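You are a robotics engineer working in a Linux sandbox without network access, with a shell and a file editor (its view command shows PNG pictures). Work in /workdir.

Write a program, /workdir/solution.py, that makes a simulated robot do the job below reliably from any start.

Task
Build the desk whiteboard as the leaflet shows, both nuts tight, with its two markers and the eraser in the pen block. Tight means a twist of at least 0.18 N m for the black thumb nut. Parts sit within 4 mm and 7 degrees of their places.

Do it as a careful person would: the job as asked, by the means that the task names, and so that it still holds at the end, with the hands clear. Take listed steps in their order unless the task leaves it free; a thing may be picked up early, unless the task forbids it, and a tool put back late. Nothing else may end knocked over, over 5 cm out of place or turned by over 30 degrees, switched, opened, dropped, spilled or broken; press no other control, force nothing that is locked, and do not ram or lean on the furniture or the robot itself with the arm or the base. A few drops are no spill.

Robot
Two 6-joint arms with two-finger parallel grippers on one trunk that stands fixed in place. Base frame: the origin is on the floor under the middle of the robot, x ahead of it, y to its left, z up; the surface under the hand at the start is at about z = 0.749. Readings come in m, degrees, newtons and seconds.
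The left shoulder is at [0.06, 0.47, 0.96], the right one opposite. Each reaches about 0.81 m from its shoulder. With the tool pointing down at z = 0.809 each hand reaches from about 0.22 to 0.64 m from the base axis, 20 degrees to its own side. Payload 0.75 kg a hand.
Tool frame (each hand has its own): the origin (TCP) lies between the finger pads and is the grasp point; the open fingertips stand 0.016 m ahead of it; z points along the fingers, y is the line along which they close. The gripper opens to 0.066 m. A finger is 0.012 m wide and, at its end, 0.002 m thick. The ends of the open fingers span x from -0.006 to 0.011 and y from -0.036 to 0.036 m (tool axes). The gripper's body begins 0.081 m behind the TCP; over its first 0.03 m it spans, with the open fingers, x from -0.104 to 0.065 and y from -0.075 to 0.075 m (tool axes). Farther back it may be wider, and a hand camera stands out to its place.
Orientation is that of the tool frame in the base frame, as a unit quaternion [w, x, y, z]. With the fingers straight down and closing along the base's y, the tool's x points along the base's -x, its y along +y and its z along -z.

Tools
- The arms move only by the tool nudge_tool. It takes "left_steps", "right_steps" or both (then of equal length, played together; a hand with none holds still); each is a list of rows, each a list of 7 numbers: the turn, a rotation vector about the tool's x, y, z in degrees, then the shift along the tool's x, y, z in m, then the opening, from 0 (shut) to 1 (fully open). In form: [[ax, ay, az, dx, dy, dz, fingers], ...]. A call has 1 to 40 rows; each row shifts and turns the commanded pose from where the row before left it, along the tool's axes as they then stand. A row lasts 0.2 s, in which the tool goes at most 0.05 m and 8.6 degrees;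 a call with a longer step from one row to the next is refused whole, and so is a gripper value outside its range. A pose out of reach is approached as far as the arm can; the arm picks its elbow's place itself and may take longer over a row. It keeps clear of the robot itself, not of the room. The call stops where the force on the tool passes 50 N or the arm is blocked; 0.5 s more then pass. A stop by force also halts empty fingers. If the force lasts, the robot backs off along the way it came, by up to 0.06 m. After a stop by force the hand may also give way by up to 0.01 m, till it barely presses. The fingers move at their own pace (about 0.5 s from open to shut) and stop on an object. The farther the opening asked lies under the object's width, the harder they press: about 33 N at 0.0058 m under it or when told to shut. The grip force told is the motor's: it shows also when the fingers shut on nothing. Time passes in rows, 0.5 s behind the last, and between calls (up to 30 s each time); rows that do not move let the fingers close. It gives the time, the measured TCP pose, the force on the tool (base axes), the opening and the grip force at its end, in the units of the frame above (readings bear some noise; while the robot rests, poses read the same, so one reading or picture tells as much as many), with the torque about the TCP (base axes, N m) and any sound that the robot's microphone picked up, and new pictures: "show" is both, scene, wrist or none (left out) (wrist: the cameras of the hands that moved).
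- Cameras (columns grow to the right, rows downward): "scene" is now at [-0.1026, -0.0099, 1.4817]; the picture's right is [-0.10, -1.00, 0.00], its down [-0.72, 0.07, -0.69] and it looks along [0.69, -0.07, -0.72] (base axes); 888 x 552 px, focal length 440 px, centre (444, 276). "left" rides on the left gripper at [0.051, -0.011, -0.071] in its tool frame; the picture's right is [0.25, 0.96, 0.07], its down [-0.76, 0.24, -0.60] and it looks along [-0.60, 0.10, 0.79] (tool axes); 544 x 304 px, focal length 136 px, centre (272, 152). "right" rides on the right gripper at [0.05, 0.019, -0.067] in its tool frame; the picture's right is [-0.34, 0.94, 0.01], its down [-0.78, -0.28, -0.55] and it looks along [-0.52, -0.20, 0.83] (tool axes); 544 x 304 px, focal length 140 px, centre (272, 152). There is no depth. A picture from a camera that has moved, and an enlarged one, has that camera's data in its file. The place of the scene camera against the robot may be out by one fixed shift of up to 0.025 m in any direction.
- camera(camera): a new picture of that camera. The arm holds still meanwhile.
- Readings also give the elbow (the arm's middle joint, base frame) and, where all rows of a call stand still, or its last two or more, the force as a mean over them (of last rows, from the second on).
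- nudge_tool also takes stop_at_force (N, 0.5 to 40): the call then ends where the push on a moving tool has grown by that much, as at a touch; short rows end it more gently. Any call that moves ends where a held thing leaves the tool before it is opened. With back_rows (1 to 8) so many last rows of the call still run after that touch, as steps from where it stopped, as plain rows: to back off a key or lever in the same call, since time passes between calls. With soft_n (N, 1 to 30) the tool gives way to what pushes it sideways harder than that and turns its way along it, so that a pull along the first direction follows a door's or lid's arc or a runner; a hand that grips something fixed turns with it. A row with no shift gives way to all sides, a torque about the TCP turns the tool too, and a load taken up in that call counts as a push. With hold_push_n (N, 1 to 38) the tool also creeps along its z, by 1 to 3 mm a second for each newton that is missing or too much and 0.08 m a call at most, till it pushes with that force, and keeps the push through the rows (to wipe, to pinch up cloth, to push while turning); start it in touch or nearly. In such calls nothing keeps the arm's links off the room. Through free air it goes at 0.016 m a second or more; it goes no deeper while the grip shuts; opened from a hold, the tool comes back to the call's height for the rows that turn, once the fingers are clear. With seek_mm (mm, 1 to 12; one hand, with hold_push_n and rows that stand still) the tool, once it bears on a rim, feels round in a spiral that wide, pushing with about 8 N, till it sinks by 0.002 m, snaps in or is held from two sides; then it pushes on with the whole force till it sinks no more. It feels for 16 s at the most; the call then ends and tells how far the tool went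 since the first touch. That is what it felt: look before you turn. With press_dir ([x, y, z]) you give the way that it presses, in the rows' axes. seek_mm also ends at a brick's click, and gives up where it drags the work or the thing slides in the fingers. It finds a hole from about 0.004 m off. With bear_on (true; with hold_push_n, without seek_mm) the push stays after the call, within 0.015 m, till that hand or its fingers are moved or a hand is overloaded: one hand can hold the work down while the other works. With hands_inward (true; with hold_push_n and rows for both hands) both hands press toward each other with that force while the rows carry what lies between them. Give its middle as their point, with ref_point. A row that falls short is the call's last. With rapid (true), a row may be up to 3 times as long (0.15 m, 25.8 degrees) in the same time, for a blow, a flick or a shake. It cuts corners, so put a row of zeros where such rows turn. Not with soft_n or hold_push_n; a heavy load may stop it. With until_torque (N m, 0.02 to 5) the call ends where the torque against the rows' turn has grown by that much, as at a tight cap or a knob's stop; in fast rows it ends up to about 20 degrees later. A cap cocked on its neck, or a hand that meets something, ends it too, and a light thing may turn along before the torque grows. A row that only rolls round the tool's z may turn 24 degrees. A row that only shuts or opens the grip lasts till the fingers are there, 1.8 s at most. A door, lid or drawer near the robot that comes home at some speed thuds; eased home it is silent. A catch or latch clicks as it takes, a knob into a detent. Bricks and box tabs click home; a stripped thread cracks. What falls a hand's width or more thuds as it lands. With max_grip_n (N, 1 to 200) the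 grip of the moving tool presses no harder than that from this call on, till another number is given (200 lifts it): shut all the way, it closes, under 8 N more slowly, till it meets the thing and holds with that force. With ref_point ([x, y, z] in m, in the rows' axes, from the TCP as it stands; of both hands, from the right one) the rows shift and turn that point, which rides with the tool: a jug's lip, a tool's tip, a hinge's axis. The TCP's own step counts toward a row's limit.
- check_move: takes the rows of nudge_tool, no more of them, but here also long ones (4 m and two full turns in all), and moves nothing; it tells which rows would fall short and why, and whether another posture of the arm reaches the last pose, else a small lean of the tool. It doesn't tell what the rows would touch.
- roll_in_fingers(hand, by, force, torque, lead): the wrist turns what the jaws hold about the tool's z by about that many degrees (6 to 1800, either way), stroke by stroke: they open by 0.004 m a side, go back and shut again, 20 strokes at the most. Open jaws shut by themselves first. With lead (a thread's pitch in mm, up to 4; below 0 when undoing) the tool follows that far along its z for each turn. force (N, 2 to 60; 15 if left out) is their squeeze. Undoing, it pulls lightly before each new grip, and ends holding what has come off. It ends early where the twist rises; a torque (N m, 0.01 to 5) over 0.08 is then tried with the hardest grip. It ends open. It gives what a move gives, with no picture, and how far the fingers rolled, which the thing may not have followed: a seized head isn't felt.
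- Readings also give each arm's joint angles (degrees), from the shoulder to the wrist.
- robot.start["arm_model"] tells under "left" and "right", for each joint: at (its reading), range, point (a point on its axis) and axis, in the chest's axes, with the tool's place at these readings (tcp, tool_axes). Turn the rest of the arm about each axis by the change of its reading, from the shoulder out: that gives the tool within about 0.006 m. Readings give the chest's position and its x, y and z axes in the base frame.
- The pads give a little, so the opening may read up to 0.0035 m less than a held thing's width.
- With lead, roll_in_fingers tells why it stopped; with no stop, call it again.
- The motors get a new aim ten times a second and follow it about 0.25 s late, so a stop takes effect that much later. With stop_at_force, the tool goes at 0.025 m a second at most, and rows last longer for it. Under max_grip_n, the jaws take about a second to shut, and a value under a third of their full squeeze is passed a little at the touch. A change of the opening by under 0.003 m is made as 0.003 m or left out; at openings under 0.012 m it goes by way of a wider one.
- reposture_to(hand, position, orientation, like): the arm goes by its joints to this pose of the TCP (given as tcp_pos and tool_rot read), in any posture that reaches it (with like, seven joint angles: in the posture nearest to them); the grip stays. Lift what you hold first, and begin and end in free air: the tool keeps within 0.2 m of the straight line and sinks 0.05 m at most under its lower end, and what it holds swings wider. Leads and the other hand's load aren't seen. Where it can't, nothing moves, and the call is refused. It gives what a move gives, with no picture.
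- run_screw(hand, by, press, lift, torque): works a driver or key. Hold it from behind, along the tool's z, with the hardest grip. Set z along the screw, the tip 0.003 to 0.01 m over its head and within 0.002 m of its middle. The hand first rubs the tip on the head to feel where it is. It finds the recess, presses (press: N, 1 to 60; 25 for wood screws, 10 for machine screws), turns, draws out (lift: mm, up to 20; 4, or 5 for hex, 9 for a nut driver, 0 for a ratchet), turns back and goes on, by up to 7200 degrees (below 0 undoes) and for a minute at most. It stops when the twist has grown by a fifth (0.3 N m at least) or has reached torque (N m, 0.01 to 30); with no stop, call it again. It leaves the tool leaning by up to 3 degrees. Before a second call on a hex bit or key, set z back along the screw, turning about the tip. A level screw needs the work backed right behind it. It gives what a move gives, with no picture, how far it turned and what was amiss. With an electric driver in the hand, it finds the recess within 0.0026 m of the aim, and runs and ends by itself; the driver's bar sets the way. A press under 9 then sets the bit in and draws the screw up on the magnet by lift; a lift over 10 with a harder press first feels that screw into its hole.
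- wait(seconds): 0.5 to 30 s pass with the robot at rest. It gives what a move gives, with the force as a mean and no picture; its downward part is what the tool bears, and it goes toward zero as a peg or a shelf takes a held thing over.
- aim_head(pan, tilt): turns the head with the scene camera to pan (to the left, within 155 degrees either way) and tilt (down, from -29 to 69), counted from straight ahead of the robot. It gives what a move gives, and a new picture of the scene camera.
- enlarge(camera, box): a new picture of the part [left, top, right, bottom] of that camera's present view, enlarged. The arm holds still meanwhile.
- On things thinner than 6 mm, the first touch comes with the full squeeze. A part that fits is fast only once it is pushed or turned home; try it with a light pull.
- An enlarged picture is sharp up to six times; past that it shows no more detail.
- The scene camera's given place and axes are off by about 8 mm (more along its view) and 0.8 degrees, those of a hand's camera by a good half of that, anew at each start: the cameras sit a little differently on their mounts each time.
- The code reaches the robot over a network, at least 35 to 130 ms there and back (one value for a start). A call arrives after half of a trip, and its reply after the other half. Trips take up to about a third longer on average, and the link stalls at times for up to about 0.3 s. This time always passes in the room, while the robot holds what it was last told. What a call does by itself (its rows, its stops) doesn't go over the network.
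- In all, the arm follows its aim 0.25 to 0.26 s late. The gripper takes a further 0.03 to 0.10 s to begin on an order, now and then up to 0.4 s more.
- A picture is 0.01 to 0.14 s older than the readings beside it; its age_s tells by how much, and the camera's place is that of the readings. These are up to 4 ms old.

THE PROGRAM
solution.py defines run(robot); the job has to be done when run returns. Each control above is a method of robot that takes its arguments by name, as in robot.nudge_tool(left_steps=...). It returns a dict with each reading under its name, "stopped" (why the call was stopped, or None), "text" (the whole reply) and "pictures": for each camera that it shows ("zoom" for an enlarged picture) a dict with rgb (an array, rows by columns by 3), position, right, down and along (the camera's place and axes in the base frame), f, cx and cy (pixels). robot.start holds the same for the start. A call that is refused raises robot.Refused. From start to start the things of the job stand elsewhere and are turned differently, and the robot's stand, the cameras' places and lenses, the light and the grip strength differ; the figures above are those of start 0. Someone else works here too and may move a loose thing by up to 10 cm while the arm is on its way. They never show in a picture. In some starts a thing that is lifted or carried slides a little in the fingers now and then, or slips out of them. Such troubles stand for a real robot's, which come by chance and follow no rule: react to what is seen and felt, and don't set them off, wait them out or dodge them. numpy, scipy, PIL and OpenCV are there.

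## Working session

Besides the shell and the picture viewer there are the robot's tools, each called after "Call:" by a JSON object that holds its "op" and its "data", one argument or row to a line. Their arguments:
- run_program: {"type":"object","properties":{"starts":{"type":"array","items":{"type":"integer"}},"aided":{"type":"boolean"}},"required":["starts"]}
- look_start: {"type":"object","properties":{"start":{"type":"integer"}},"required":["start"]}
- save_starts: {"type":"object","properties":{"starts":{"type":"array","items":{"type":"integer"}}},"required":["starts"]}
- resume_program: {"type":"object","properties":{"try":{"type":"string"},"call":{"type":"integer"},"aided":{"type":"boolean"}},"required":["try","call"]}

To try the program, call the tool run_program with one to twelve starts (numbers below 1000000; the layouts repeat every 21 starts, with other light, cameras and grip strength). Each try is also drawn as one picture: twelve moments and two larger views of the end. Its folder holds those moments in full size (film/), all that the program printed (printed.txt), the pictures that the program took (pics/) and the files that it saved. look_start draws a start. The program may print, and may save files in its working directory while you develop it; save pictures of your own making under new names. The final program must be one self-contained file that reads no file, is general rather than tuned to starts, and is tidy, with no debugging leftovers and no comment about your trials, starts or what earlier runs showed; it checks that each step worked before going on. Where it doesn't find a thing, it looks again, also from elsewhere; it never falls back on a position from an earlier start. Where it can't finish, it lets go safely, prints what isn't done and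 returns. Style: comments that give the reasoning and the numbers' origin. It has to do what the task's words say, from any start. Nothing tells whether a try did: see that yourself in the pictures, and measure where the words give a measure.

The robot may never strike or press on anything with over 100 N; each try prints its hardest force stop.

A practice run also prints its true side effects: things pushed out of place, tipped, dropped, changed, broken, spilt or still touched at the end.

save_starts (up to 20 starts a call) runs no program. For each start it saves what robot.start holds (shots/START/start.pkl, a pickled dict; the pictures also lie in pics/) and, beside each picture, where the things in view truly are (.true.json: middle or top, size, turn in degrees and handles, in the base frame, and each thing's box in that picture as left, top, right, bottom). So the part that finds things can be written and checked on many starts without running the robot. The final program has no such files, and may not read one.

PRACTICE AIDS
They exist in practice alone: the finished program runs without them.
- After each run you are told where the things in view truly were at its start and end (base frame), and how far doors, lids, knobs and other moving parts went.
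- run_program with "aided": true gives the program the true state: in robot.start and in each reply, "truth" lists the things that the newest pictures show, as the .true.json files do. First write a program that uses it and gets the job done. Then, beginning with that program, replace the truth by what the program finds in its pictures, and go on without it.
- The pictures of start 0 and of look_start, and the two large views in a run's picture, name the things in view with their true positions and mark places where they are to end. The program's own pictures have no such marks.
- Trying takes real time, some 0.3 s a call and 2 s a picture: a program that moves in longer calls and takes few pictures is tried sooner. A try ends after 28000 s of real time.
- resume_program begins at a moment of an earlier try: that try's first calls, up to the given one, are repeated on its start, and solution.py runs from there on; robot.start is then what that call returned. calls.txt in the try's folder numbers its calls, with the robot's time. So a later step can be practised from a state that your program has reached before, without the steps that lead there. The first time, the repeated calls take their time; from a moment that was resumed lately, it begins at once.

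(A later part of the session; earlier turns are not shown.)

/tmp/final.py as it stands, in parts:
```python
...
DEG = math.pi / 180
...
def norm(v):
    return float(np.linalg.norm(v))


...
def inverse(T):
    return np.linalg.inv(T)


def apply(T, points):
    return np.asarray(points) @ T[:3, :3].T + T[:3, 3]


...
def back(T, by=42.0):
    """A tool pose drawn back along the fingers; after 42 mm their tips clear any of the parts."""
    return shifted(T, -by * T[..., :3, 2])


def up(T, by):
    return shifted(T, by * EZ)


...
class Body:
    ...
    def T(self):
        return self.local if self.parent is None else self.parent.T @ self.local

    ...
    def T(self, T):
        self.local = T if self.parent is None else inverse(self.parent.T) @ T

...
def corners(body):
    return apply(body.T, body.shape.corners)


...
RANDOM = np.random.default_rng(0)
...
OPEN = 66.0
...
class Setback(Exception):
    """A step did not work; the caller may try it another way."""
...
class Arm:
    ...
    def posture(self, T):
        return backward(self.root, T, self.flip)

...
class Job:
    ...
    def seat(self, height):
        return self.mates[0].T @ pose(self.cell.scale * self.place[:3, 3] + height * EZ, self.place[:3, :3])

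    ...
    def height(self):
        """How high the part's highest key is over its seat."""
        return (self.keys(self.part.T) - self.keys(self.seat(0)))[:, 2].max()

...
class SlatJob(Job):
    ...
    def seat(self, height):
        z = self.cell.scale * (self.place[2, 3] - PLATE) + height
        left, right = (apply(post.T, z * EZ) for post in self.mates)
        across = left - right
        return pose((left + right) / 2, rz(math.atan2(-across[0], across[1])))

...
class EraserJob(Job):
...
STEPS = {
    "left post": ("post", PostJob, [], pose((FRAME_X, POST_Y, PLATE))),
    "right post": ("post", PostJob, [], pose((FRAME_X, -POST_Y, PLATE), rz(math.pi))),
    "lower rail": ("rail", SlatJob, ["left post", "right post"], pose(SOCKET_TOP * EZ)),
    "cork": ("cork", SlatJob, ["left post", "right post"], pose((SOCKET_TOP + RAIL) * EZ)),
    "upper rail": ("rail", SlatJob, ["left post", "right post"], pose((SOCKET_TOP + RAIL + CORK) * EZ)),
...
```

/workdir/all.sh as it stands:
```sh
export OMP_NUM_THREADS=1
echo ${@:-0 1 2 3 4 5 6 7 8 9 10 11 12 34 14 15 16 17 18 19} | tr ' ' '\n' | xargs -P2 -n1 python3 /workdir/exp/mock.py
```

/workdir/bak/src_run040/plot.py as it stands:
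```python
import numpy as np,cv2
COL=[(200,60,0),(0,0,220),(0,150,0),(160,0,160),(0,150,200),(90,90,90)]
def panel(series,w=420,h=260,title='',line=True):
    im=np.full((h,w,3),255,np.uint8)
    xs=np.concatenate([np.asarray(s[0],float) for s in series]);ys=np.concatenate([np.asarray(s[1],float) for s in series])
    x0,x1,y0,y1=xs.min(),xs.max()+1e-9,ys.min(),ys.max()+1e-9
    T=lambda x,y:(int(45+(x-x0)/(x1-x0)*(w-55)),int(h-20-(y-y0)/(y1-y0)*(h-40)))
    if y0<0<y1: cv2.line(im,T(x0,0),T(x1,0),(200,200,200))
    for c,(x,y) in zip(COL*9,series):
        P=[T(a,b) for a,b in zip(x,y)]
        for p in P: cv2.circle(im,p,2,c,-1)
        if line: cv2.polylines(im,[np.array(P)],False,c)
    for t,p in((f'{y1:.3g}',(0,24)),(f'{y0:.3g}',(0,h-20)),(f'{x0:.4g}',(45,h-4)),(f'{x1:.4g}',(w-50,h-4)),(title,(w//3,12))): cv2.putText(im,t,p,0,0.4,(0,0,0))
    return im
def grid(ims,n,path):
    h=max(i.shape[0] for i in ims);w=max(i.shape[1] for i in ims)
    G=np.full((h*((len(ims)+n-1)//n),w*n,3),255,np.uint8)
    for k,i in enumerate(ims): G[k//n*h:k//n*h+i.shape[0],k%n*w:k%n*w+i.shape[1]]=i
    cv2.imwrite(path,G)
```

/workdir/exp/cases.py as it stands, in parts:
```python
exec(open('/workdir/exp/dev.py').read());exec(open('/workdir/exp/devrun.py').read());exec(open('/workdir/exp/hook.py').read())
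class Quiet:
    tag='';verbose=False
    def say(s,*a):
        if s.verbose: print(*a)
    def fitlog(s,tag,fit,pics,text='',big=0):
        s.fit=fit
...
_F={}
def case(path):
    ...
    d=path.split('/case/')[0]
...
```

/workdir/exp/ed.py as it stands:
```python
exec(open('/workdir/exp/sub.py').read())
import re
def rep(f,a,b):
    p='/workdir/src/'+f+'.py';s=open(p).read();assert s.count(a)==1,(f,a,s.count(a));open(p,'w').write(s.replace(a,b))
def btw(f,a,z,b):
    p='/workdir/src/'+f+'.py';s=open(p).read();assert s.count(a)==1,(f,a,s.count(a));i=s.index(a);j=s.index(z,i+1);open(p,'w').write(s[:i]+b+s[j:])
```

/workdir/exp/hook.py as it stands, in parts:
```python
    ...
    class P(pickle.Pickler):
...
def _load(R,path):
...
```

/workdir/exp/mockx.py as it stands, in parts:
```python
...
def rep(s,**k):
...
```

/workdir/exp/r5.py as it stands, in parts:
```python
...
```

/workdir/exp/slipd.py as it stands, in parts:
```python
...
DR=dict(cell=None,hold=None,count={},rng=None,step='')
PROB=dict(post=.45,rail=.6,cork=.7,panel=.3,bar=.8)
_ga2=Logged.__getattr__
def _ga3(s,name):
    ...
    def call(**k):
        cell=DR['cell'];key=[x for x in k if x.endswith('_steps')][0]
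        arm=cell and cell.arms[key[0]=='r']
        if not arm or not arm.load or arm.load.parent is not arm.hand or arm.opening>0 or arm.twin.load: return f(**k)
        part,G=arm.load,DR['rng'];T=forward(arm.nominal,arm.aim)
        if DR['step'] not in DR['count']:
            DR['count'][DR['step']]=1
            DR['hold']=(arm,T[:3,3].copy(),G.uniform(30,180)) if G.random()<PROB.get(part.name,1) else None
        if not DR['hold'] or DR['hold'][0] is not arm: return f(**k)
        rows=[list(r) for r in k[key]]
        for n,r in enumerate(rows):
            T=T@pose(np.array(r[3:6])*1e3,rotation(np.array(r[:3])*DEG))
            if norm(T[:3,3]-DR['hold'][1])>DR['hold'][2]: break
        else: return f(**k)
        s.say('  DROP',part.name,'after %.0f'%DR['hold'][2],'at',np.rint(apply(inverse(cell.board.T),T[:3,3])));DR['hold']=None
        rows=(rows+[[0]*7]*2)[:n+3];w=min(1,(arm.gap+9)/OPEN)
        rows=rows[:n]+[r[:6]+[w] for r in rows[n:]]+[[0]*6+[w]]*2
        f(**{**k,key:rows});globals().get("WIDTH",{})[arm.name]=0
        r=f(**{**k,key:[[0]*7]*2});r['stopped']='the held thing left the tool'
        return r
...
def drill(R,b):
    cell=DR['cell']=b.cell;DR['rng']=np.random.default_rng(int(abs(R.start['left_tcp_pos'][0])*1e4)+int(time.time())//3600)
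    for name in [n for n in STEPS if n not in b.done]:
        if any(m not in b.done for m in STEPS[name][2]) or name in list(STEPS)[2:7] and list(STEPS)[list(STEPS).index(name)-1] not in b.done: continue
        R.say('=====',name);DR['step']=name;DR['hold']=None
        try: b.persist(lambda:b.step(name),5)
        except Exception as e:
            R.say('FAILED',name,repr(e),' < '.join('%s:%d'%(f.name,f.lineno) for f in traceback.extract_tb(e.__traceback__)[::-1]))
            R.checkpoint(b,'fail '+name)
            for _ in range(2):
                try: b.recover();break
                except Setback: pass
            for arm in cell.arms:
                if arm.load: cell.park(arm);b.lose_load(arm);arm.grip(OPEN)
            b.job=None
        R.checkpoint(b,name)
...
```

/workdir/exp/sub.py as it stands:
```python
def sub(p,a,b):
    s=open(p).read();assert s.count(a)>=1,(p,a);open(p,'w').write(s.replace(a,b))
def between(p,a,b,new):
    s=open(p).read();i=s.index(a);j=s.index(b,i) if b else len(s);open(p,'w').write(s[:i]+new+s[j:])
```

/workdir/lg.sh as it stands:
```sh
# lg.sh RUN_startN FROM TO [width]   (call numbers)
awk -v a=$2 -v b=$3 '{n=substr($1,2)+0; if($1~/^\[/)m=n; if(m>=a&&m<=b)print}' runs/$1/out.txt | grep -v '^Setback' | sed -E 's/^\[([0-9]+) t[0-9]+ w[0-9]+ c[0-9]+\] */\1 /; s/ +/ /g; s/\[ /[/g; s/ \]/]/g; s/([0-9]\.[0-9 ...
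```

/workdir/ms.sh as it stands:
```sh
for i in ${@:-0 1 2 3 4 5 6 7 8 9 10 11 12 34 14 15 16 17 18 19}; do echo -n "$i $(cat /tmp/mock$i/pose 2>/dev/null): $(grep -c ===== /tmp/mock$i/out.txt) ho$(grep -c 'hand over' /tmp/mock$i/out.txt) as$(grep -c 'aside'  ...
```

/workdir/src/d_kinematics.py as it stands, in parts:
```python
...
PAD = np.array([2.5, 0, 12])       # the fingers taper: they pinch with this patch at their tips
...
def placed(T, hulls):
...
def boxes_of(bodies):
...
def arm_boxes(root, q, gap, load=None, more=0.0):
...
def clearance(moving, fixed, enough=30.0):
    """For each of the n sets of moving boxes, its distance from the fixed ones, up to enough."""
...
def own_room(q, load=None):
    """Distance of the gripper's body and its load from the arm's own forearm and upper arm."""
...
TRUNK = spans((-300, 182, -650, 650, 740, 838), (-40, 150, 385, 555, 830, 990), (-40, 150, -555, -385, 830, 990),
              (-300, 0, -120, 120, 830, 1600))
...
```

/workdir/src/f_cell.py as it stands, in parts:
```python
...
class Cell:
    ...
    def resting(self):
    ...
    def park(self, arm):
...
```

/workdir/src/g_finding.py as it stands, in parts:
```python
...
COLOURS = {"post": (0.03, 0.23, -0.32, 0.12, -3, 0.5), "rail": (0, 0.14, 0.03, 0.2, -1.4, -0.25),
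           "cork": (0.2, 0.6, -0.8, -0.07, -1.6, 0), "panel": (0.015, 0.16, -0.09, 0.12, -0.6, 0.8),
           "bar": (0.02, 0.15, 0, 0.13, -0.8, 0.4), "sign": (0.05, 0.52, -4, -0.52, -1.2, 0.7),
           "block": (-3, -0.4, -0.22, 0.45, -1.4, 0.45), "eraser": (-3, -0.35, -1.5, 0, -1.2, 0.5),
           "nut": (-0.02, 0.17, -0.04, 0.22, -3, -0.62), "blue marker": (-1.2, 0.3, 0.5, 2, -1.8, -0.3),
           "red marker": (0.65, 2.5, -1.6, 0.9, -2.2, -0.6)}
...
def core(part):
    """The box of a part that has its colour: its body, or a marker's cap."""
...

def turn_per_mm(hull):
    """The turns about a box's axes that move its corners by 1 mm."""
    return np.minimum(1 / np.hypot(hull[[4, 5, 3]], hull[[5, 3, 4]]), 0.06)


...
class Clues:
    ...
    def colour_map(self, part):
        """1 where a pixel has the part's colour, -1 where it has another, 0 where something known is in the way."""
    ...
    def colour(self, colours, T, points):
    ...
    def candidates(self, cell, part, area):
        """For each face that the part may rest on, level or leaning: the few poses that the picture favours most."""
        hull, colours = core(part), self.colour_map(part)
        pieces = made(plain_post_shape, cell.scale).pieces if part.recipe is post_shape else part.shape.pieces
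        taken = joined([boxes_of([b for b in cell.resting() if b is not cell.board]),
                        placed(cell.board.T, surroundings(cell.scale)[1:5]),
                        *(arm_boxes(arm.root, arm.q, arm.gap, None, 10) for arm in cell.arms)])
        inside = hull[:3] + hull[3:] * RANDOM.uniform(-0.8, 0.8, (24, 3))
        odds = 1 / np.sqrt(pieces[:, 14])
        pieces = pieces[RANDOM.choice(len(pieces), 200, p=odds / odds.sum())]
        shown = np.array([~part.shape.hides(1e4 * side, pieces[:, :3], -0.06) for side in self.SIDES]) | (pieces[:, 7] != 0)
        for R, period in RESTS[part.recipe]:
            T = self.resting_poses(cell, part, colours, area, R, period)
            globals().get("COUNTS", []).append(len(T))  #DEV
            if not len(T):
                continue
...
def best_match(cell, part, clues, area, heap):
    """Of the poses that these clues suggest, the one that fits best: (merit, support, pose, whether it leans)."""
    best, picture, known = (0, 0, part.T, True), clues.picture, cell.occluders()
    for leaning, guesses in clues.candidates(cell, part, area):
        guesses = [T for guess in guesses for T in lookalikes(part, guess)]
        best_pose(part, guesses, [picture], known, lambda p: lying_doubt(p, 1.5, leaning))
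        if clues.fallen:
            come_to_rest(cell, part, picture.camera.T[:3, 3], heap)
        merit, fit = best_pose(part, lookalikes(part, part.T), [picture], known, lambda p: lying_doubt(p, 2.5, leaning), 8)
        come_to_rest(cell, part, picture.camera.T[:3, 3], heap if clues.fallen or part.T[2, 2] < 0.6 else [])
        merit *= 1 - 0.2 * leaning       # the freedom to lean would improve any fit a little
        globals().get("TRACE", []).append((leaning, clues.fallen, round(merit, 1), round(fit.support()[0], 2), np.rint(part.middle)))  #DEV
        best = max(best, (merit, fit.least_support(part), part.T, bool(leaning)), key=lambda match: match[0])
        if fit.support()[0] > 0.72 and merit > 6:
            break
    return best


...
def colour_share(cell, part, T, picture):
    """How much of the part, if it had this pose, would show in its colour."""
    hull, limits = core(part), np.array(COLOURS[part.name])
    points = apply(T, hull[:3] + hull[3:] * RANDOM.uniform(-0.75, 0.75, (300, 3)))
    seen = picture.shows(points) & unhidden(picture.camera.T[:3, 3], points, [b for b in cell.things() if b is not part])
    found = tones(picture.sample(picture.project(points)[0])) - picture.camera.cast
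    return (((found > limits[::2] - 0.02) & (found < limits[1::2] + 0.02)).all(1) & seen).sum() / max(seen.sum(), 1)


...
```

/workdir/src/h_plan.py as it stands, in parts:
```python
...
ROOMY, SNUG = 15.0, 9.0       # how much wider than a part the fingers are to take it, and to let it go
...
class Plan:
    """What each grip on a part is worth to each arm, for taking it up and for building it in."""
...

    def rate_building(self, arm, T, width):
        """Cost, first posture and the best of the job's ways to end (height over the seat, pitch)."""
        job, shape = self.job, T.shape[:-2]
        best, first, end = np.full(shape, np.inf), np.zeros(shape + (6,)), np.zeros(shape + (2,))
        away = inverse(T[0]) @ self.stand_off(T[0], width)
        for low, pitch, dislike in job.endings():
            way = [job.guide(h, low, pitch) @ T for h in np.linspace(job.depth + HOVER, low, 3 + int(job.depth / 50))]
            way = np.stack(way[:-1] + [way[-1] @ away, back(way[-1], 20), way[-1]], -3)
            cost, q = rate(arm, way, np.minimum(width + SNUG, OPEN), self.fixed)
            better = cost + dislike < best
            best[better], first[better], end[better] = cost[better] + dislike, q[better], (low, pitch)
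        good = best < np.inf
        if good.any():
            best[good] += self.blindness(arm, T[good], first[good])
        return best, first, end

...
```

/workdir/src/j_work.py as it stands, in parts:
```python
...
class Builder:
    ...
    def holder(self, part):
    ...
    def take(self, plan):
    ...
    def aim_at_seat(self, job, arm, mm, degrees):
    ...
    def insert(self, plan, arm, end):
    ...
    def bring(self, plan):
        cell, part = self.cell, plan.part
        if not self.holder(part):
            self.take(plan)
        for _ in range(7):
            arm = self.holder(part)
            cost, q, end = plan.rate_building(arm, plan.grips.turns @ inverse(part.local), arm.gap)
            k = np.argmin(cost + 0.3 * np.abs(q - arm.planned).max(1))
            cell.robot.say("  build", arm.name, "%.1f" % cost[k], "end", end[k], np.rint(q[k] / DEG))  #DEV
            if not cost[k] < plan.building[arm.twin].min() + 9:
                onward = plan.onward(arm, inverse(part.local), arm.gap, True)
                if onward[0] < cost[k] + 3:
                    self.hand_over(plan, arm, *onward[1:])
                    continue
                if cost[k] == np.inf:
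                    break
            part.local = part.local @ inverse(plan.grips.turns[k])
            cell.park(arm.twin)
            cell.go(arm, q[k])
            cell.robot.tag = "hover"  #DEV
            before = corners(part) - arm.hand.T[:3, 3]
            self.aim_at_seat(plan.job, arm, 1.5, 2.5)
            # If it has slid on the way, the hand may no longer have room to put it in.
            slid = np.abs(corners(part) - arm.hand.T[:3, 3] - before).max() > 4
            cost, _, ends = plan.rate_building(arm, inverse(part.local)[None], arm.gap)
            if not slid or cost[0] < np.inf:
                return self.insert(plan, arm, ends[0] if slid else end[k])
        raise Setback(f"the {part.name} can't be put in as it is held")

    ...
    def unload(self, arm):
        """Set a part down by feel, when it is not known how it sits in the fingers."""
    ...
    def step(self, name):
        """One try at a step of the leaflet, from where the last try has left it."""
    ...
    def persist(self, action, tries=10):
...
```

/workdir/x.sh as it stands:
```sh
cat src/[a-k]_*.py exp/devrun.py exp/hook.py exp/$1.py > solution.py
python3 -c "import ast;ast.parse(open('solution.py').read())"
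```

```bash
cd /workdir; sh lg.sh 041_start86 1484 1596 150 | grep -v 'usual\|arrive\|survey look\|foot\|evident\|spot\|crept\|mates' | head -36; echo; sh lg.sh 041_start125 595 640 150 | grep -v 'usual\|arrive\|survey look\|foot\|evident\|spot\|crept\|mates\|post' | head -14
```

```text
1484 SETBACK the right arm was stopped: the held thing left the tool heed:1050 < send:1016 < follow:1070 < travel:1118 < go:1426 < bring:2760 < build_
1495 search eraser m 18.4 s 0.6 True [-140. -370. 16.] up [0. 0. 1.]
1503 fit inspect eraser sup 0.7 298 [61, 2, 13, 8] least 0.669 hand 0.760 [0.0 -0.1 -0.2 -0.6 0.0 0.4]
1503 plan eraser direct 9.7 take 2.1 build [inf 6.4] best 9.7 right [0. -0. 21.0] z [0.5 -0. -0.8] y [0. 1. -0.] span 57
1503 plan eraser direct 9.7 take 2.1 build [inf 6.4] best 9.7 right [0. -0. 21.0] z [0.5 -0. -0.8] y [0. 1. -0.] span 57
1504 pre err [1.3 0.7 0.2 -0.0 -0.5 0.3] F [-4. 2. 2.] gap 66.1
1508 fit survey take sup 0.7 857 eraser 0.7 259 trim[-0.0 -1.5 0.2 -0.2 0.2 0.1]
1508 moved [0.2 -0.1 -0.1 -0.1 -0.4 0.1] least 0.60
1509 near err [0.2 -0.8 -0.7 -0.0 0.3 -0.0] F [3. -1. 4.] gap 66.1
1510 at err [-0.4 -0.5 0.0 0.0 0.2 0.1] F [3. -0. 5.] gap 66.1
1511 shut on 57.4 err [-0.5 -0.0 -0.3 0.1 0.1 -0.2] F [3. -1. 7.] gap 56.3
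1512 lifted err [-0.1 0.6 0.7 0.1 0.1 0.0] F [-1. 0. -8.] gap 56.3
1515 fit survey held sup 0.8 672 eraser 0.7 213 trim[-0.0 -1.0 0.3 -0.1 0.1 0.1]
1515 slid [-0.3 0.6 -0.1 0.0 2.3 0.3] least 0.67
1515 build right 6.9 end [0. 0.] [52. 36. 80. -34. 47. 71.]
1520 fit survey hover sup 0.7 874 eraser 0.7 148 block 0.8 456 trim[0.0 -0.1 0.1 0.2 0.4 -0.0]
1520 slid [1.6 0.0 -0.9 -0.4 -8.6 -0.4] least 0.66
1521 near err [-0.7 0.0 -0.5 -0.0 -0.1 0.2] F [1. 3. 4.] gap 56.3 h 21.0 keys [-0.8 0.0 -0.0 -0.5 0.0 -0.]
1529 fit survey near sup 0.8 862 eraser 0.7 222 block 0.8 464 trim[0.0 -0.0 0.1 0.1 0.5 -0.]
1529 slid [0.7 -0.2 -1.9 -2.5 -3.5 -0.3] least 0.67
1534 entry err [2.1 4.8 11.6 0.9 -1.2 0.1] F [-4. -3. 20.] gap 56.3 h 26.6 keys [2.8 5.2 0. 2.9 5.2 -0.8]
1535 to 1 err [6.6 6.8 24.0 1.9 -2.1 0.1] F [-3. -1. 27.] gap 56.3 h 26.4 keys [7.8 7.6 0. 8. 7.6 -1.7]
1536 wiggle err [1.5 1.3 4.6 -0.0 -0.5 0.7] F [-4. -4. 13.] gap 56.3 h 27.0 keys [1.5 1.2 -0.0 2.2 1.2 0.]
1538 wiggle err [1.7 1.9 4.9 0.4 -0.6 0.7] F [1. 3. 14.] gap 56.3 h 27.1 keys [1.8 2.0 0. 2.5 2.0 -0.3]
1540 wiggle err [0.9 0.5 5.1 0.0 -0.4 0.6] F [2. 3. 12.] gap 56.3 h 26.9 keys [0.8 0.5 0. 1.5 0.5 -0.]
1548 fit survey near sup 0.8 864 eraser 0.7 226 block 0.8 490 trim[0.1 0.0 0.2 0.1 0.6 0.0]
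1548 slid [-0.2 0.1 0.6 0.5 0.7 0.1] least 0.67
1549 near err [1.4 0.3 4.1 -0.0 -0.4 0.6] F [0. 2. 17.] gap 56.3 h 25.6 keys [1.3 0.2 -0.0 1.9 0.3 0.]
1553 fit survey near sup 0.8 864 eraser 0.7 215 block 0.8 489 trim[-0.0 -0.0 0.1 0.2 0.7 0.0]
1553 slid [-0.4 0.2 1.5 0.2 0.3 -0.] least 0.65
1558 entry err [1.7 2.9 8.7 0.8 -0.6 -0.0] F [5. 8. 21.] gap 56.3 h 23.7 keys [2.2 3.3 0. 2.1 3.3 -0.8]
1559 to 1 err [5.4 3.9 20.6 1.4 -1.5 0.1] F [-4. -2. 26.] gap 56.3 h 22.9 keys [6.2 4.5 0. 6.4 4.5 -1.3]
1560 wiggle err [0.5 0.6 5.0 0.1 -0.1 0.3] F [-2. -1. 14.] gap 56.3 h 24.0 keys [0.4 0.6 0. 0.7 0.6 -0.1]
1562 wiggle err [0.1 0.5 4.8 0.1 -0.0 0.0] F [-4. -4. 14.] gap 56.3 h 23.9 keys [0.1 0.6 0. 0.2 0.6 -0.1]
1564 wiggle err [-0.3 -0.1 5.0 -0.0 -0.0 0.0] F [-4. -3. 13.] gap 56.3 h 23.9 keys [-0.4 -0.1 -0.0 -0.3 -0.1 0.]
1572 fit survey near sup 0.8 855 eraser 0.7 220 block 0.8 476 trim[0.1 0.0 0.2 0.2 0.6 0.0]

595 shut on 13.1 err [0.3 0.0 -0.3 0.1 -0.1 0.0] F [0. -1. 5.] gap 12.3
595 DROP blue marker after 30 at [-174. 335. 127.]
597 SETBACK the left arm was stopped: the held thing left the tool heed:1050 < send:1016 < follow:1070 < take:2485 < bring:2745 < build_in:2884 < step
609 build left 0.9 end [0. 0.] [-45. 38. 65. 26. 59. -58.]
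614 fit survey hover sup 0.7 1207 blue marker 0.6 73 block 0.8 356 trim[-0.0 -0.0 -0. 0.0 -0.1 -0.0]
614 slid [-0.1 -0.5 -1.6 0.0 -0.4 -0.] least 0.44
615 near err [8.8 -1.0 24.9 -1.4 -2.9 -0.2] F [6. -6. 21.] gap 12.0 h 58.8 keys [13.0 -3.7 0.]
619 fit survey near sup 0.7 1166 blue marker 0.6 63 block 0.8 330 trim[-0.2 0.0 0.5 0.0 -0.0 -0.0]
619 slid [-2.6 -0.3 -5.2 -1.6 6.0 0.7] least 0.43
624 entry err [7.1 -2.9 35.3 -2.0 -3.3 -0.4] F [-2. 4. 34.] gap 12.3 h 62.3 keys [11.4 -6.4 0.]
625 to 14 err [11.1 2.8 33.5 -1.3 -3.1 -0.2] F [0. 3. 33.] gap 12.3 h 47.5 keys [15.6 0.2 0.]
626 wiggle err [-3.7 -0.1 2.9 -0.0 0.2 -0.0] F [6. -9. 9.] gap 12.3 h 46.4 keys [-4.0 -0.0 -0.]
628 wiggle err [-3.6 0.5 2.7 -0.5 0.2 0.2] F [9. -9. 9.] gap 12.3 h 43.8 keys [-4.0 0.0 -0.]
630 wiggle err [-4.3 -0.2 2.5 -0.1 0.3 0.0] F [8. -8. 8.] gap 12.3 h 41.4 keys [-4.7 -0.1 -0.]
```

```bash
cd /workdir; cat > /tmp/a.py <<'E'
exec(open('/workdir/exp/cases.py').read())
for n in ('1520','1529','1553'):
    cell,_,pics=case('041_start86/case/%s*'%n);arm=cell.arms[1];part=arm.load
    job=EraserJob(cell,part,[p for p in cell.parts if p.name=='block'],STEPS['eraser'][3])
    print(n,'h %.1f'%job.height(),[(b.name,round(clearance(arm_boxes(arm.root,arm.q,arm.gap),boxes_of([b]))[0],1)) for b in cell.resting() if clearance(arm_boxes(arm.root,arm.q,arm.gap),boxes_of([b]))[0]<20], 'own',own_room(arm.q), np.rint(arm.q/DEG), 'trunk',clearance(arm_boxes(arm.root,arm.q,arm.gap),placed(np.eye(4),TRUNK)))
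    print(Plan(cell,job).rate_building(arm,inverse(part.local)[None],arm.gap)[0])
E
OMP_NUM_THREADS=1 python3 /tmp/a.py
```

```text
1520 h 41.6 [('sign', np.float64(18.3))] own [30.] [ 52.  36.  81. -34.  47.  71.] trunk [30.]
[6.93]
1529 h 20.5 [('panel', np.float64(11.3)), ('sign', np.float64(-5.2)), ('bar', np.float64(-2.8))] own [30.] [ 50.  41.  74. -24.  52.  61.] trunk [30.]
[inf]
1553 h 25.6 [('panel', np.float64(8.3)), ('sign', np.float64(-15.2)), ('bar', np.float64(-5.8))] own [30.] [ 49.  43.  69. -21.  57.  58.] trunk [30.]
[inf]
```

```bash
cd /workdir; python3 - <<'E'
exec(open('/workdir/exp/ed.py').read())
btw('j_work',"            before = corners(part) - arm.hand.T[:3, 3]\n","        raise Setback(f\"the {part.name} can't be put in","""            before = back(inverse(part.local), 100)
            self.aim_at_seat(plan.job, arm, 1.5, 2.5)
            # If it has slid on the way, the gripper's body may have no room any more, even with its margin used up.
            slid = norm((back(inverse(part.local), 100) - before)[:3, 3]) > 4
            cost, _, ends = plan.rate_building(arm, inverse(part.local)[None], arm.gap, -2)
            if not slid or cost[0] < np.inf:
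                return self.insert(plan, arm, ends[0] if slid else end[k])
""")
rep('h_plan',"def rate_building(self, arm, T, width):","def rate_building(self, arm, T, width, least=1.5):")
rep('h_plan',"np.minimum(width + SNUG, OPEN), self.fixed)","np.minimum(width + SNUG, OPEN), self.fixed, least=least)")
s=open('/workdir/exp/slipd.py').read()
s=s.replace("PROB=dict(post=.45,rail=.6,cork=.7,panel=.3,bar=.8)","PROB=dict(post=.8,rail=.7,cork=.8,panel=.6,bar=.9,nut=.6)")
s=s.replace("[[0]*6+[w]]*2","[[0]*6+[w]]*3").replace("b.persist(lambda:b.step(name),5)","b.persist(lambda:b.step(name),7)")
s=s.replace("for name in [n for n in STEPS if n not in b.done]:","for name in [n for n in list(STEPS)[:10] if n not in b.done]:")
open('/workdir/exp/slipd.py','w').write(s)
E
sed -n 20,60p exp/mockx.py | cut -c1-200
cat > /tmp/a.py <<'E'
# how large are the slides seen at the hover, and would the new test refuse them?
import glob,re,numpy as np
A=[]
for f in glob.glob('/workdir/runs/03[578]_*/out.txt'):
    L=open(f).read().split('\n')
    for a,b in zip(L,L[1:]):
        if 'survey hover' in a and 'slid' in b:
            v=np.array(b.split('slid [')[1].split(']')[0].split(),float);A.append((np.linalg.norm(v[:3]+np.cross(np.radians(v[3:]),[0,0,-100])),a.split()[10]))
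d=np.array([a[0] for a in A]);print(len(d),np.percentile(d,[50,75,90,95,99]),[(round(a),b) for a,b in A if a>8])
E
python3 /tmp/a.py
```

```text
def _survey(self,priors,views,mishap=None):
    self.read_arms()
    class F:
        least_support=lambda *a:.7;support=lambda *a:(.7,100)
    return F()
Cell.survey=_survey
_rep=Mock.rep
def rep(s,**k):
    r=_rep(s,**k)
    for h in s.A: r[h+'_ft_torque']=[0,0,.4*(s.g[h]<.027)]
    return r
Mock.rep=rep
_bs=best_swing
def best_swing(cell,nut,width):
    r=_bs(cell,nut,width);WIDTH[r[0].name]=26*cell.scale;return r
evident=lambda *a:True
361 [ 0.9622204   1.46756908  2.40768189  3.99948991 11.1356837 ] [(14, 'eraser'), (12, 'eraser'), (15, 'eraser'), (19, 'eraser'), (8, 'eraser'), (10, 'rail')]
```

```bash
cd /workdir; cat > /tmp/a.py <<'E'
exec(open('/workdir/exp/cases.py').read())
for f in sorted(glob.glob('/workdir/runs/03[578]_*/out.txt')+glob.glob('/workdir/runs/041_*/out.txt')):
    L=open(f).read().split('\n');run=f.split('/')[-2]
    for i,(a,b) in enumerate(zip(L,L[1:])):
        if 'survey hover' in a and 'slid' in b and ' eraser ' in a and ' block ' in a:
            v=np.array(b.split('slid [')[1].split(']')[0].split(),float);d=norm(v[:3]+np.cross(np.radians(v[3:]),[0,0,-100]))
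            n=int(a.split()[0][1:]);c=[p for p in sorted(glob.glob('/workdir/runs/%s/case/*near*'%run)) if int(os.path.basename(p)[:4])>n][0]
            cell=_load(Quiet(),c)[0];arm=[a for a in cell.arms if a.load][0];part=arm.load
            if d<4 and arm.gap<40: continue
            job=EraserJob(cell,part,[p for p in cell.parts if p.name=='block'],STEPS['eraser'][3]);P=Plan(cell,job)
            print(run,n,'gap %.0f'%arm.gap,'pivot %.1f'%v[4],[round(P.rate_building(arm,inverse(part.local)[None],arm.gap,l)[0][0],1) for l in (1.5,-2,-6)],'lean %.0f'%(math.acos(-inverse(part.local)[2,2])/DEG),'pad',np.round(apply(inverse(part.local),PAD)))
E
OMP_NUM_THREADS=1 python3 /tmp/a.py
```

```text
035_start111 1529 gap 58 pivot 7.2 [np.float64(5.9), np.float64(4.6), np.float64(4.2)] lean 52 pad [-0.  0. 23.]
035_start118 1274 gap 58 pivot -7.4 [np.float64(inf), np.float64(inf), np.float64(inf)] lean 21 pad [ 1. -0. 21.]
035_start122 1361 gap 55 pivot -0.1 [np.float64(3.2), np.float64(2.9), np.float64(2.8)] lean 11 pad [-3. -0. 23.]
035_start86 1348 gap 56 pivot 0.5 [np.float64(3.4), np.float64(2.1), np.float64(1.7)] lean 30 pad [ 1. -0. 22.]
035_start95 1267 gap 58 pivot -0.6 [np.float64(4.0), np.float64(3.0), np.float64(2.7)] lean 14 pad [ 1.  0. 22.]
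037_start105 1251 gap 58 pivot 1.1 [np.float64(3.5), np.float64(2.2), np.float64(1.8)] lean 30 pad [ 0. -0. 22.]
037_start113 1159 gap 59 pivot 0.3 [np.float64(4.1), np.float64(3.0), np.float64(2.7)] lean 15 pad [-1. -0. 23.]
037_start117 1252 gap 56 pivot 1.9 [np.float64(3.5), np.float64(2.9), np.float64(2.6)] lean 15 pad [ 1. -0. 22.]
037_start123 1407 gap 57 pivot -4.7 [np.float64(inf), np.float64(inf), np.float64(inf)] lean 24 pad [ 1.  0. 22.]
037_start124 1856 gap 58 pivot -0.1 [np.float64(3.6), np.float64(3.2), np.float64(3.0)] lean 22 pad [ 0. -1. 24.]
037_start127 1288 gap 55 pivot 1.3 [np.float64(5.9), np.float64(3.3), np.float64(2.8)] lean 31 pad [ 2.  0. 21.]
038_start114 1247 gap 58 pivot -9.8 [np.float64(inf), np.float64(inf), np.float64(inf)] lean 22 pad [ 0. -0. 22.]
038_start115 1284 gap 56 pivot 0.0 [np.float64(5.4), np.float64(4.0), np.float64(3.6)] lean 15 pad [ 0.  0. 21.]
038_start120 1428 gap 56 pivot 0.7 [np.float64(5.6), np.float64(3.4), np.float64(3.0)] lean 30 pad [ 1.  0. 21.]
038_start121 1309 gap 56 pivot 8.6 [np.float64(4.8), np.float64(3.6), np.float64(3.2)] lean 55 pad [-5.  0. 23.]
038_start129 1305 gap 58 pivot -1.6 [np.float64(8.3), np.float64(4.7), np.float64(4.2)] lean 17 pad [-1.  0. 20.]
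038_start130 1124 gap 54 pivot -0.7 [np.float64(5.2), np.float64(3.9), np.float64(3.6)] lean 43 pad [-2.  0. 22.]
038_start131 1307 gap 58 pivot 0.6 [np.float64(4.2), np.float64(4.0), np.float64(3.9)] lean 14 pad [-0. -0. 26.]
038_start140 1352 gap 56 pivot -0.7 [np.float64(5.5), np.float64(3.2), np.float64(2.8)] lean 13 pad [-1.  0. 20.]
041_start101 1404 gap 56 pivot -0.1 [np.float64(4.3), np.float64(3.3), np.float64(2.9)] lean 15 pad [ 0. -0. 21.]
041_start118 713 gap 58 pivot -0.7 [np.float64(2.1), np.float64(1.7), np.float64(1.6)] lean 1 pad [-0.  0. 22.]
041_start86 1520 gap 56 pivot -8.6 [np.float64(inf), np.float64(inf), np.float64(inf)] lean 24 pad [ 2. -0. 20.]
041_start86 1654 gap 56 pivot 0.3 [np.float64(5.0), np.float64(2.3), np.float64(1.8)] lean 29 pad [ 1. -0. 21.]
041_start90 582 gap 58 pivot 6.5 [np.float64(4.0), np.float64(3.0), np.float64(2.7)] lean 16 pad [-1. -0. 21.]
```

```bash
cd /workdir; cat > /tmp/a.py <<'E'
exec(open('/workdir/exp/cases.py').read())
for run,n in (('035_start118',1274),('037_start123',1407),('038_start114',1247),('041_start86',1520)):
    c=[p for p in sorted(glob.glob('/workdir/runs/%s/case/*near*'%run)) if int(os.path.basename(p)[:4])>n][0]
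    cell=_load(Quiet(),c)[0];arm=[a for a in cell.arms if a.load][0];part=arm.load
    job=EraserJob(cell,part,[p for p in cell.parts if p.name=='block'],STEPS['eraser'][3]);P=Plan(cell,job);T=inverse(part.local)
    way=[job.seat(h)@T for h in (42,21,0)];way+=[back(way[-1],20),back(way[-1],42)]
    print(run,[round(clearance(arm_boxes(arm.base,arm.posture(w),66),P.fixed)[0]) for w in way])
E
OMP_NUM_THREADS=1 python3 /tmp/a.py; sh lg.sh 038_start114 1247 1300 130 | grep 'err\|SETB\|seated \[' | head;  sh lg.sh 035_start118 1274 1310 130 | grep 'err\|SETB\|seated \[' | head -8
```

```text
035_start118 [-10, -13, -8, -8, 5]
037_start123 [-4, -4, -5, -1, 14]
038_start114 [-7, -11, -6, -5, 8]
041_start86 [-2, -5, -6, -1, 12]
1248 near err [0.5 -0.2 -0.0 0.0 -0.2 -0.2] F [2. 2. 5.] gap 58.3 h 21.8 keys [0.7 -0.3 -0. 0.5 -0.3 0.]
1256 entry err [0.1 -0.3 1.2 -0.2 -0.0 0.0] F [-0. 2. 5.] gap 58.3 h 16.3 keys [0.1 -0.5 -0.2 0.1 -0.5 0.]
1257 to 2 err [1.2 0.4 1.4 -0.1 -0.3 0.4] F [0. 2. 4.] gap 58.3 h 3.4 keys [1.2 0.2 -0.1 1.7 0.2 0.]
1261 inside? err [1.2 0.4 1.3 -0.1 -0.3 0.5] F [0. 2. 5.] gap 58.3 h 4.6 keys [-1.0 -0.3 -1.0 -0.8 -0.3 -0.]
1262 to 0 err [1.4 0.3 0.0 0.2 -0.1 0.2] F [0. 0. 3.] gap 58.3 h 0.2 keys [1.4 0.3 0. 1.6 0.3 -0.2]
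1263 pressed err [1.4 0.4 2.4 0.1 -0.3 0.2] F [-7. -9. 9.] gap 58.3 h -0.0 keys [1.5 0.4 0. 1.8 0.4 -0.1]
1264 open err [0.8 -0.3 -1.1 -0.1 -0.0 0.2] F [-2. -4. 4.] gap 66.1
1271 seated [0.9 -0.0 -0.8 0.0 0.3 -0.1] h -0.8 sup 0 least 1.00
1284 pre err [0.9 -0.2 0.3 0.0 0.1 -0.1] F [0. -1. 5.] gap 27.9
1289 near err [-0.7 0.4 -0.1 -0.0 0.1 0.] F [0. -2. 5.] gap 27.9
1275 near err [-3.1 -2.2 0.8 -0.1 0.1 0.0] F [-1. -1. 3.] gap 58.1 h 22.8 keys [-3.5 -1.9 -0.0 -3.5 -1.9 -0.]
1284 entry err [-1.0 -1.3 -1.7 -0.1 0.1 -0.0] F [1. 1. 4.] gap 58.1 h 13.2 keys [-1.2 -1.2 -0.1 -1.2 -1.2 0.]
1285 to 2 err [1.0 -1.9 2.4 -0.2 -0.2 0.2] F [-5. -5. 5.] gap 58.1 h 4.5 keys [0.8 -2.2 -0.3 1.0 -2.2 0.]
1293 inside? err [1.0 -1.7 1.6 -0.2 -0.2 0.2] F [-1. -1. 5.] gap 58.1 h 4.6 keys [-0.8 -1.6 -0.9 -0.6 -1.6 -0.]
1294 to 0 err [0.3 -1.3 -0.1 -0.0 -0.2 -0.2] F [0. -1. 3.] gap 58.1 h -0.1 keys [0.4 -1.4 -0.1 0.2 -1.4 0.]
1295 pressed err [0.8 -1.0 2.2 -0.0 -0.4 -0.1] F [-7. -9. 5.] gap 58.1 h -0.1 keys [1.0 -1.1 -0.1 0.9 -1.1 0.]
1296 open err [-0.1 -1.2 -0.2 -0.0 -0.0 -0.3] F [-1. -0. 4.] gap 65.8
1302 seated [1.0 -1.3 -1.7 0.1 0.1 -0.5] h -1.7 sup 0 least 1.00
```

```bash
cd /workdir; cat > exp/unl.py <<'E'
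_b0=Builder.bring
def _b1(self,plan):
    if plan.part.name in ('post','sign','blue marker') and not self.holder(plan.part):
        T=plan.part.T;self.take(plan);arm=self.holder(plan.part);self.unload(arm);self.cell.park(arm);plan.part.T=T;plan.part.found=True
    return _b0(self,plan)
Builder.bring=_b1
def main(R): real_run(R)
E
sh x.sh unl; timeout 400 sh all.sh 12 7; sh ms.sh 12 7; grep -c unload /tmp/mock12/out.txt /tmp/mock7/out.txt; export OMP_NUM_THREADS=1; (python3 exp/r5.py > /tmp/r5.txt 2>&1) & python3 exp/r6.py post > /tmp/r6a.txt 2>&1; wait;  awk '{printf "%s/%s %s %s %s; ",$1,$2,$3,$(NF-2),$(NF-1)}' /tmp/r5.txt; echo; cat /tmp/r6a.txt | tr -s ' ' | cut -c1-110
```

```text
12 : 14 ho6 as0 sw 88/30 120/15 c49] | 7 : 14 ho9 as1 sw 72/30 56/45 c65] | /tmp/mock12/out.txt:4
/tmp/mock7/out.txt:4
125/0 True 0.76 0.63; 125/1 True 0.84 0.70; 125/2 True 0.81 0.68; 42/0 True 0.78 0.62; 43/0 True 0.79 0.61; 43/1 True 0.88 0.80; 43/2 True 0.82 0.67; 44/0 True 0.78 0.69; 44/1 True 0.82 0.66; 44/2 True 0.80 0.68; 45/0 True 0.81 0.76; 45/1 True 0.69 0.56; 45/2 True 0.78 0.67; 47/0 True 0.75 0.59; 47/1 True 0.84 0.72; 47/2 True 0.74 0.61; 48/0 True 0.74 0.67; 49/0 True 0.59 0.46; 49/1 True 0.76 0.62; 49/2 True 0.79 0.65; 50/0 True 0.69 0.61; 50/1 True 0.70 0.58; 
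101 176 post True err - tilt 0/[] 0.71 0.68 4s 37 l30 Hl13
102 173 post True err [ 4. -2. -2.] tilt 98/98 0.80 0.68 9s 8 l9 11 l16 Hl1 Hl21
102 258 post True err [ 3. -1. -1.] tilt 91/91 0.82 0.72 11s 20 Hl18 3 l0 3 l5 Hl4 Hl25
106 165 post True err [ 40. -75. 105.] tilt 0/93 0.73 0.70 7s -3 l2 5 l10 Hl27
118 224 post True err [-10. 1. 1.] tilt 94/93 0.78 0.66 9s -0 l11 10 l15 Hl-7 Hl30
125 189 post True err [-3. -0. -3.] tilt 91/92 0.85 0.79 9s 10 l9 Hl6 -1 l-2 3 l-2 Hl1 Hl26
133 112 post True err [ 6. -1. 4.] tilt 88/90 0.76 0.54 6s -12 l-0 9 l10 Hl2 Hl14
86 110 post True err [5. 3. 3.] tilt 96/96 0.78 0.74 14s 53 Hl42 19 Hl21 19 Hl16 -14 l-2 18 l31 Hl1 Hl33
86 261 post True err [6. 3. 2.] tilt 92/92 0.80 0.70 7s -3 l4 15 l16 Hl-5 Hl31
90 171 post True err [-2. 1. -2.] tilt 91/91 0.75 0.67 6s -13 l-4 9 l8 Hl-3 Hl25
96 111 post True err - tilt 0/[] 0.86 0.79 3s 45 Hl14
```

```bash
cd /workdir; python3 - <<'E'
exec(open('/workdir/exp/ed.py').read())
rep('g_finding',"""        merit *= 1 - 0.2 * leaning       # the""","""        if clues.fallen and clues.colour(clues.colour_map(part), part.T[None], inner_points(part, 0.8, 60))[0] < 0.2:
            continue                     # the fit has strayed to what was there before
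        merit *= 1 - 0.2 * leaning       # the""")
rep('g_finding',"""def turn_per_mm(hull):""",'''def inner_points(part, share, count):
    """Random points in the middle share of its core."""
    return core(part)[:3] + core(part)[3:] * RANDOM.uniform(-share, share, (count, 3))


def turn_per_mm(hull):''')
rep('g_finding',"inside = hull[:3] + hull[3:] * RANDOM.uniform(-0.8, 0.8, (24, 3))","inside = inner_points(part, 0.8, 24)")
rep('g_finding',"""    hull, limits = core(part), np.array(COLOURS[part.name])
    points = apply(T, hull[:3] + hull[3:] * RANDOM.uniform(-0.75, 0.75, (300, 3)))
""","""    points, limits = apply(T, inner_points(part, 0.75, 300)), np.array(COLOURS[part.name])
""")
E
export OMP_NUM_THREADS=1; (python3 exp/r6.py marker '041_start9*' > /tmp/r6b.txt 2>&1) & python3 exp/r6.py post > /tmp/r6a.txt 2>&1; wait; cat /tmp/r6[ab].txt | tr -s ' ' | cut -c1-90; sh x.sh slipd; cp -r src bak/src_run042
```

```text
101 176 post True err - tilt 0/[] 0.71 0.68 4s 37 l30 Hl10
102 173 post True err [ 4. -2. -1.] tilt 98/98 0.79 0.66 7s 6 l7 9 l15 Hl-2 Hl21
102 258 post True err [ 3. -1. -1.] tilt 92/91 0.80 0.70 9s 20 Hl18 9 l7 7 l5 Hl-3 Hl24
106 165 post True err [ 7. -5. -1.] tilt 92/93 0.81 0.70 6s -1 l8 5 l10 Hl26
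118 224 post True err [-9. 1. 0.] tilt 94/93 0.75 0.61 7s -6 l10 14 l11 Hl1 Hl29
125 189 post True err [-3. -0. -3.] tilt 91/92 0.85 0.79 6s -1 l-0 4 l5 Hl27
133 112 post True err [ 5. -3. 3.] tilt 89/90 0.77 0.64 5s -14 l-3 9 l10 Hl12
86 110 post True err [5. 3. 2.] tilt 96/96 0.69 0.51 14s 53 Hl7 Hl10 19 Hl16 15 l20 Hl22 -
86 261 post True err [-3. 3. 13.] tilt 94/92 0.75 0.58 7s -2 l4 14 l13 Hl30
90 171 post True err [-2. 0. -2.] tilt 91/91 0.75 0.67 7s -8 l-5 10 l7 Hl-5 Hl25
96 111 post True err - tilt 0/[] 0.85 0.78 3s 45 Hl9
90 638 blue marker True err - tilt 0/[] 0.90 0.72 2s 15
90 729 red marker True err [-6. -4. 5.] tilt 73/75 0.81 0.58 2s -7 l6 11 Hl7 Hl12
95 437 blue marker True err [ 1. -2. 2.] tilt 92/91 0.91 0.53 2s -4 l0 13 Hl13
95 616 red marker True err [ 2. -1. -1.] tilt 0/0 0.88 0.74 2s 14 Hl12
```

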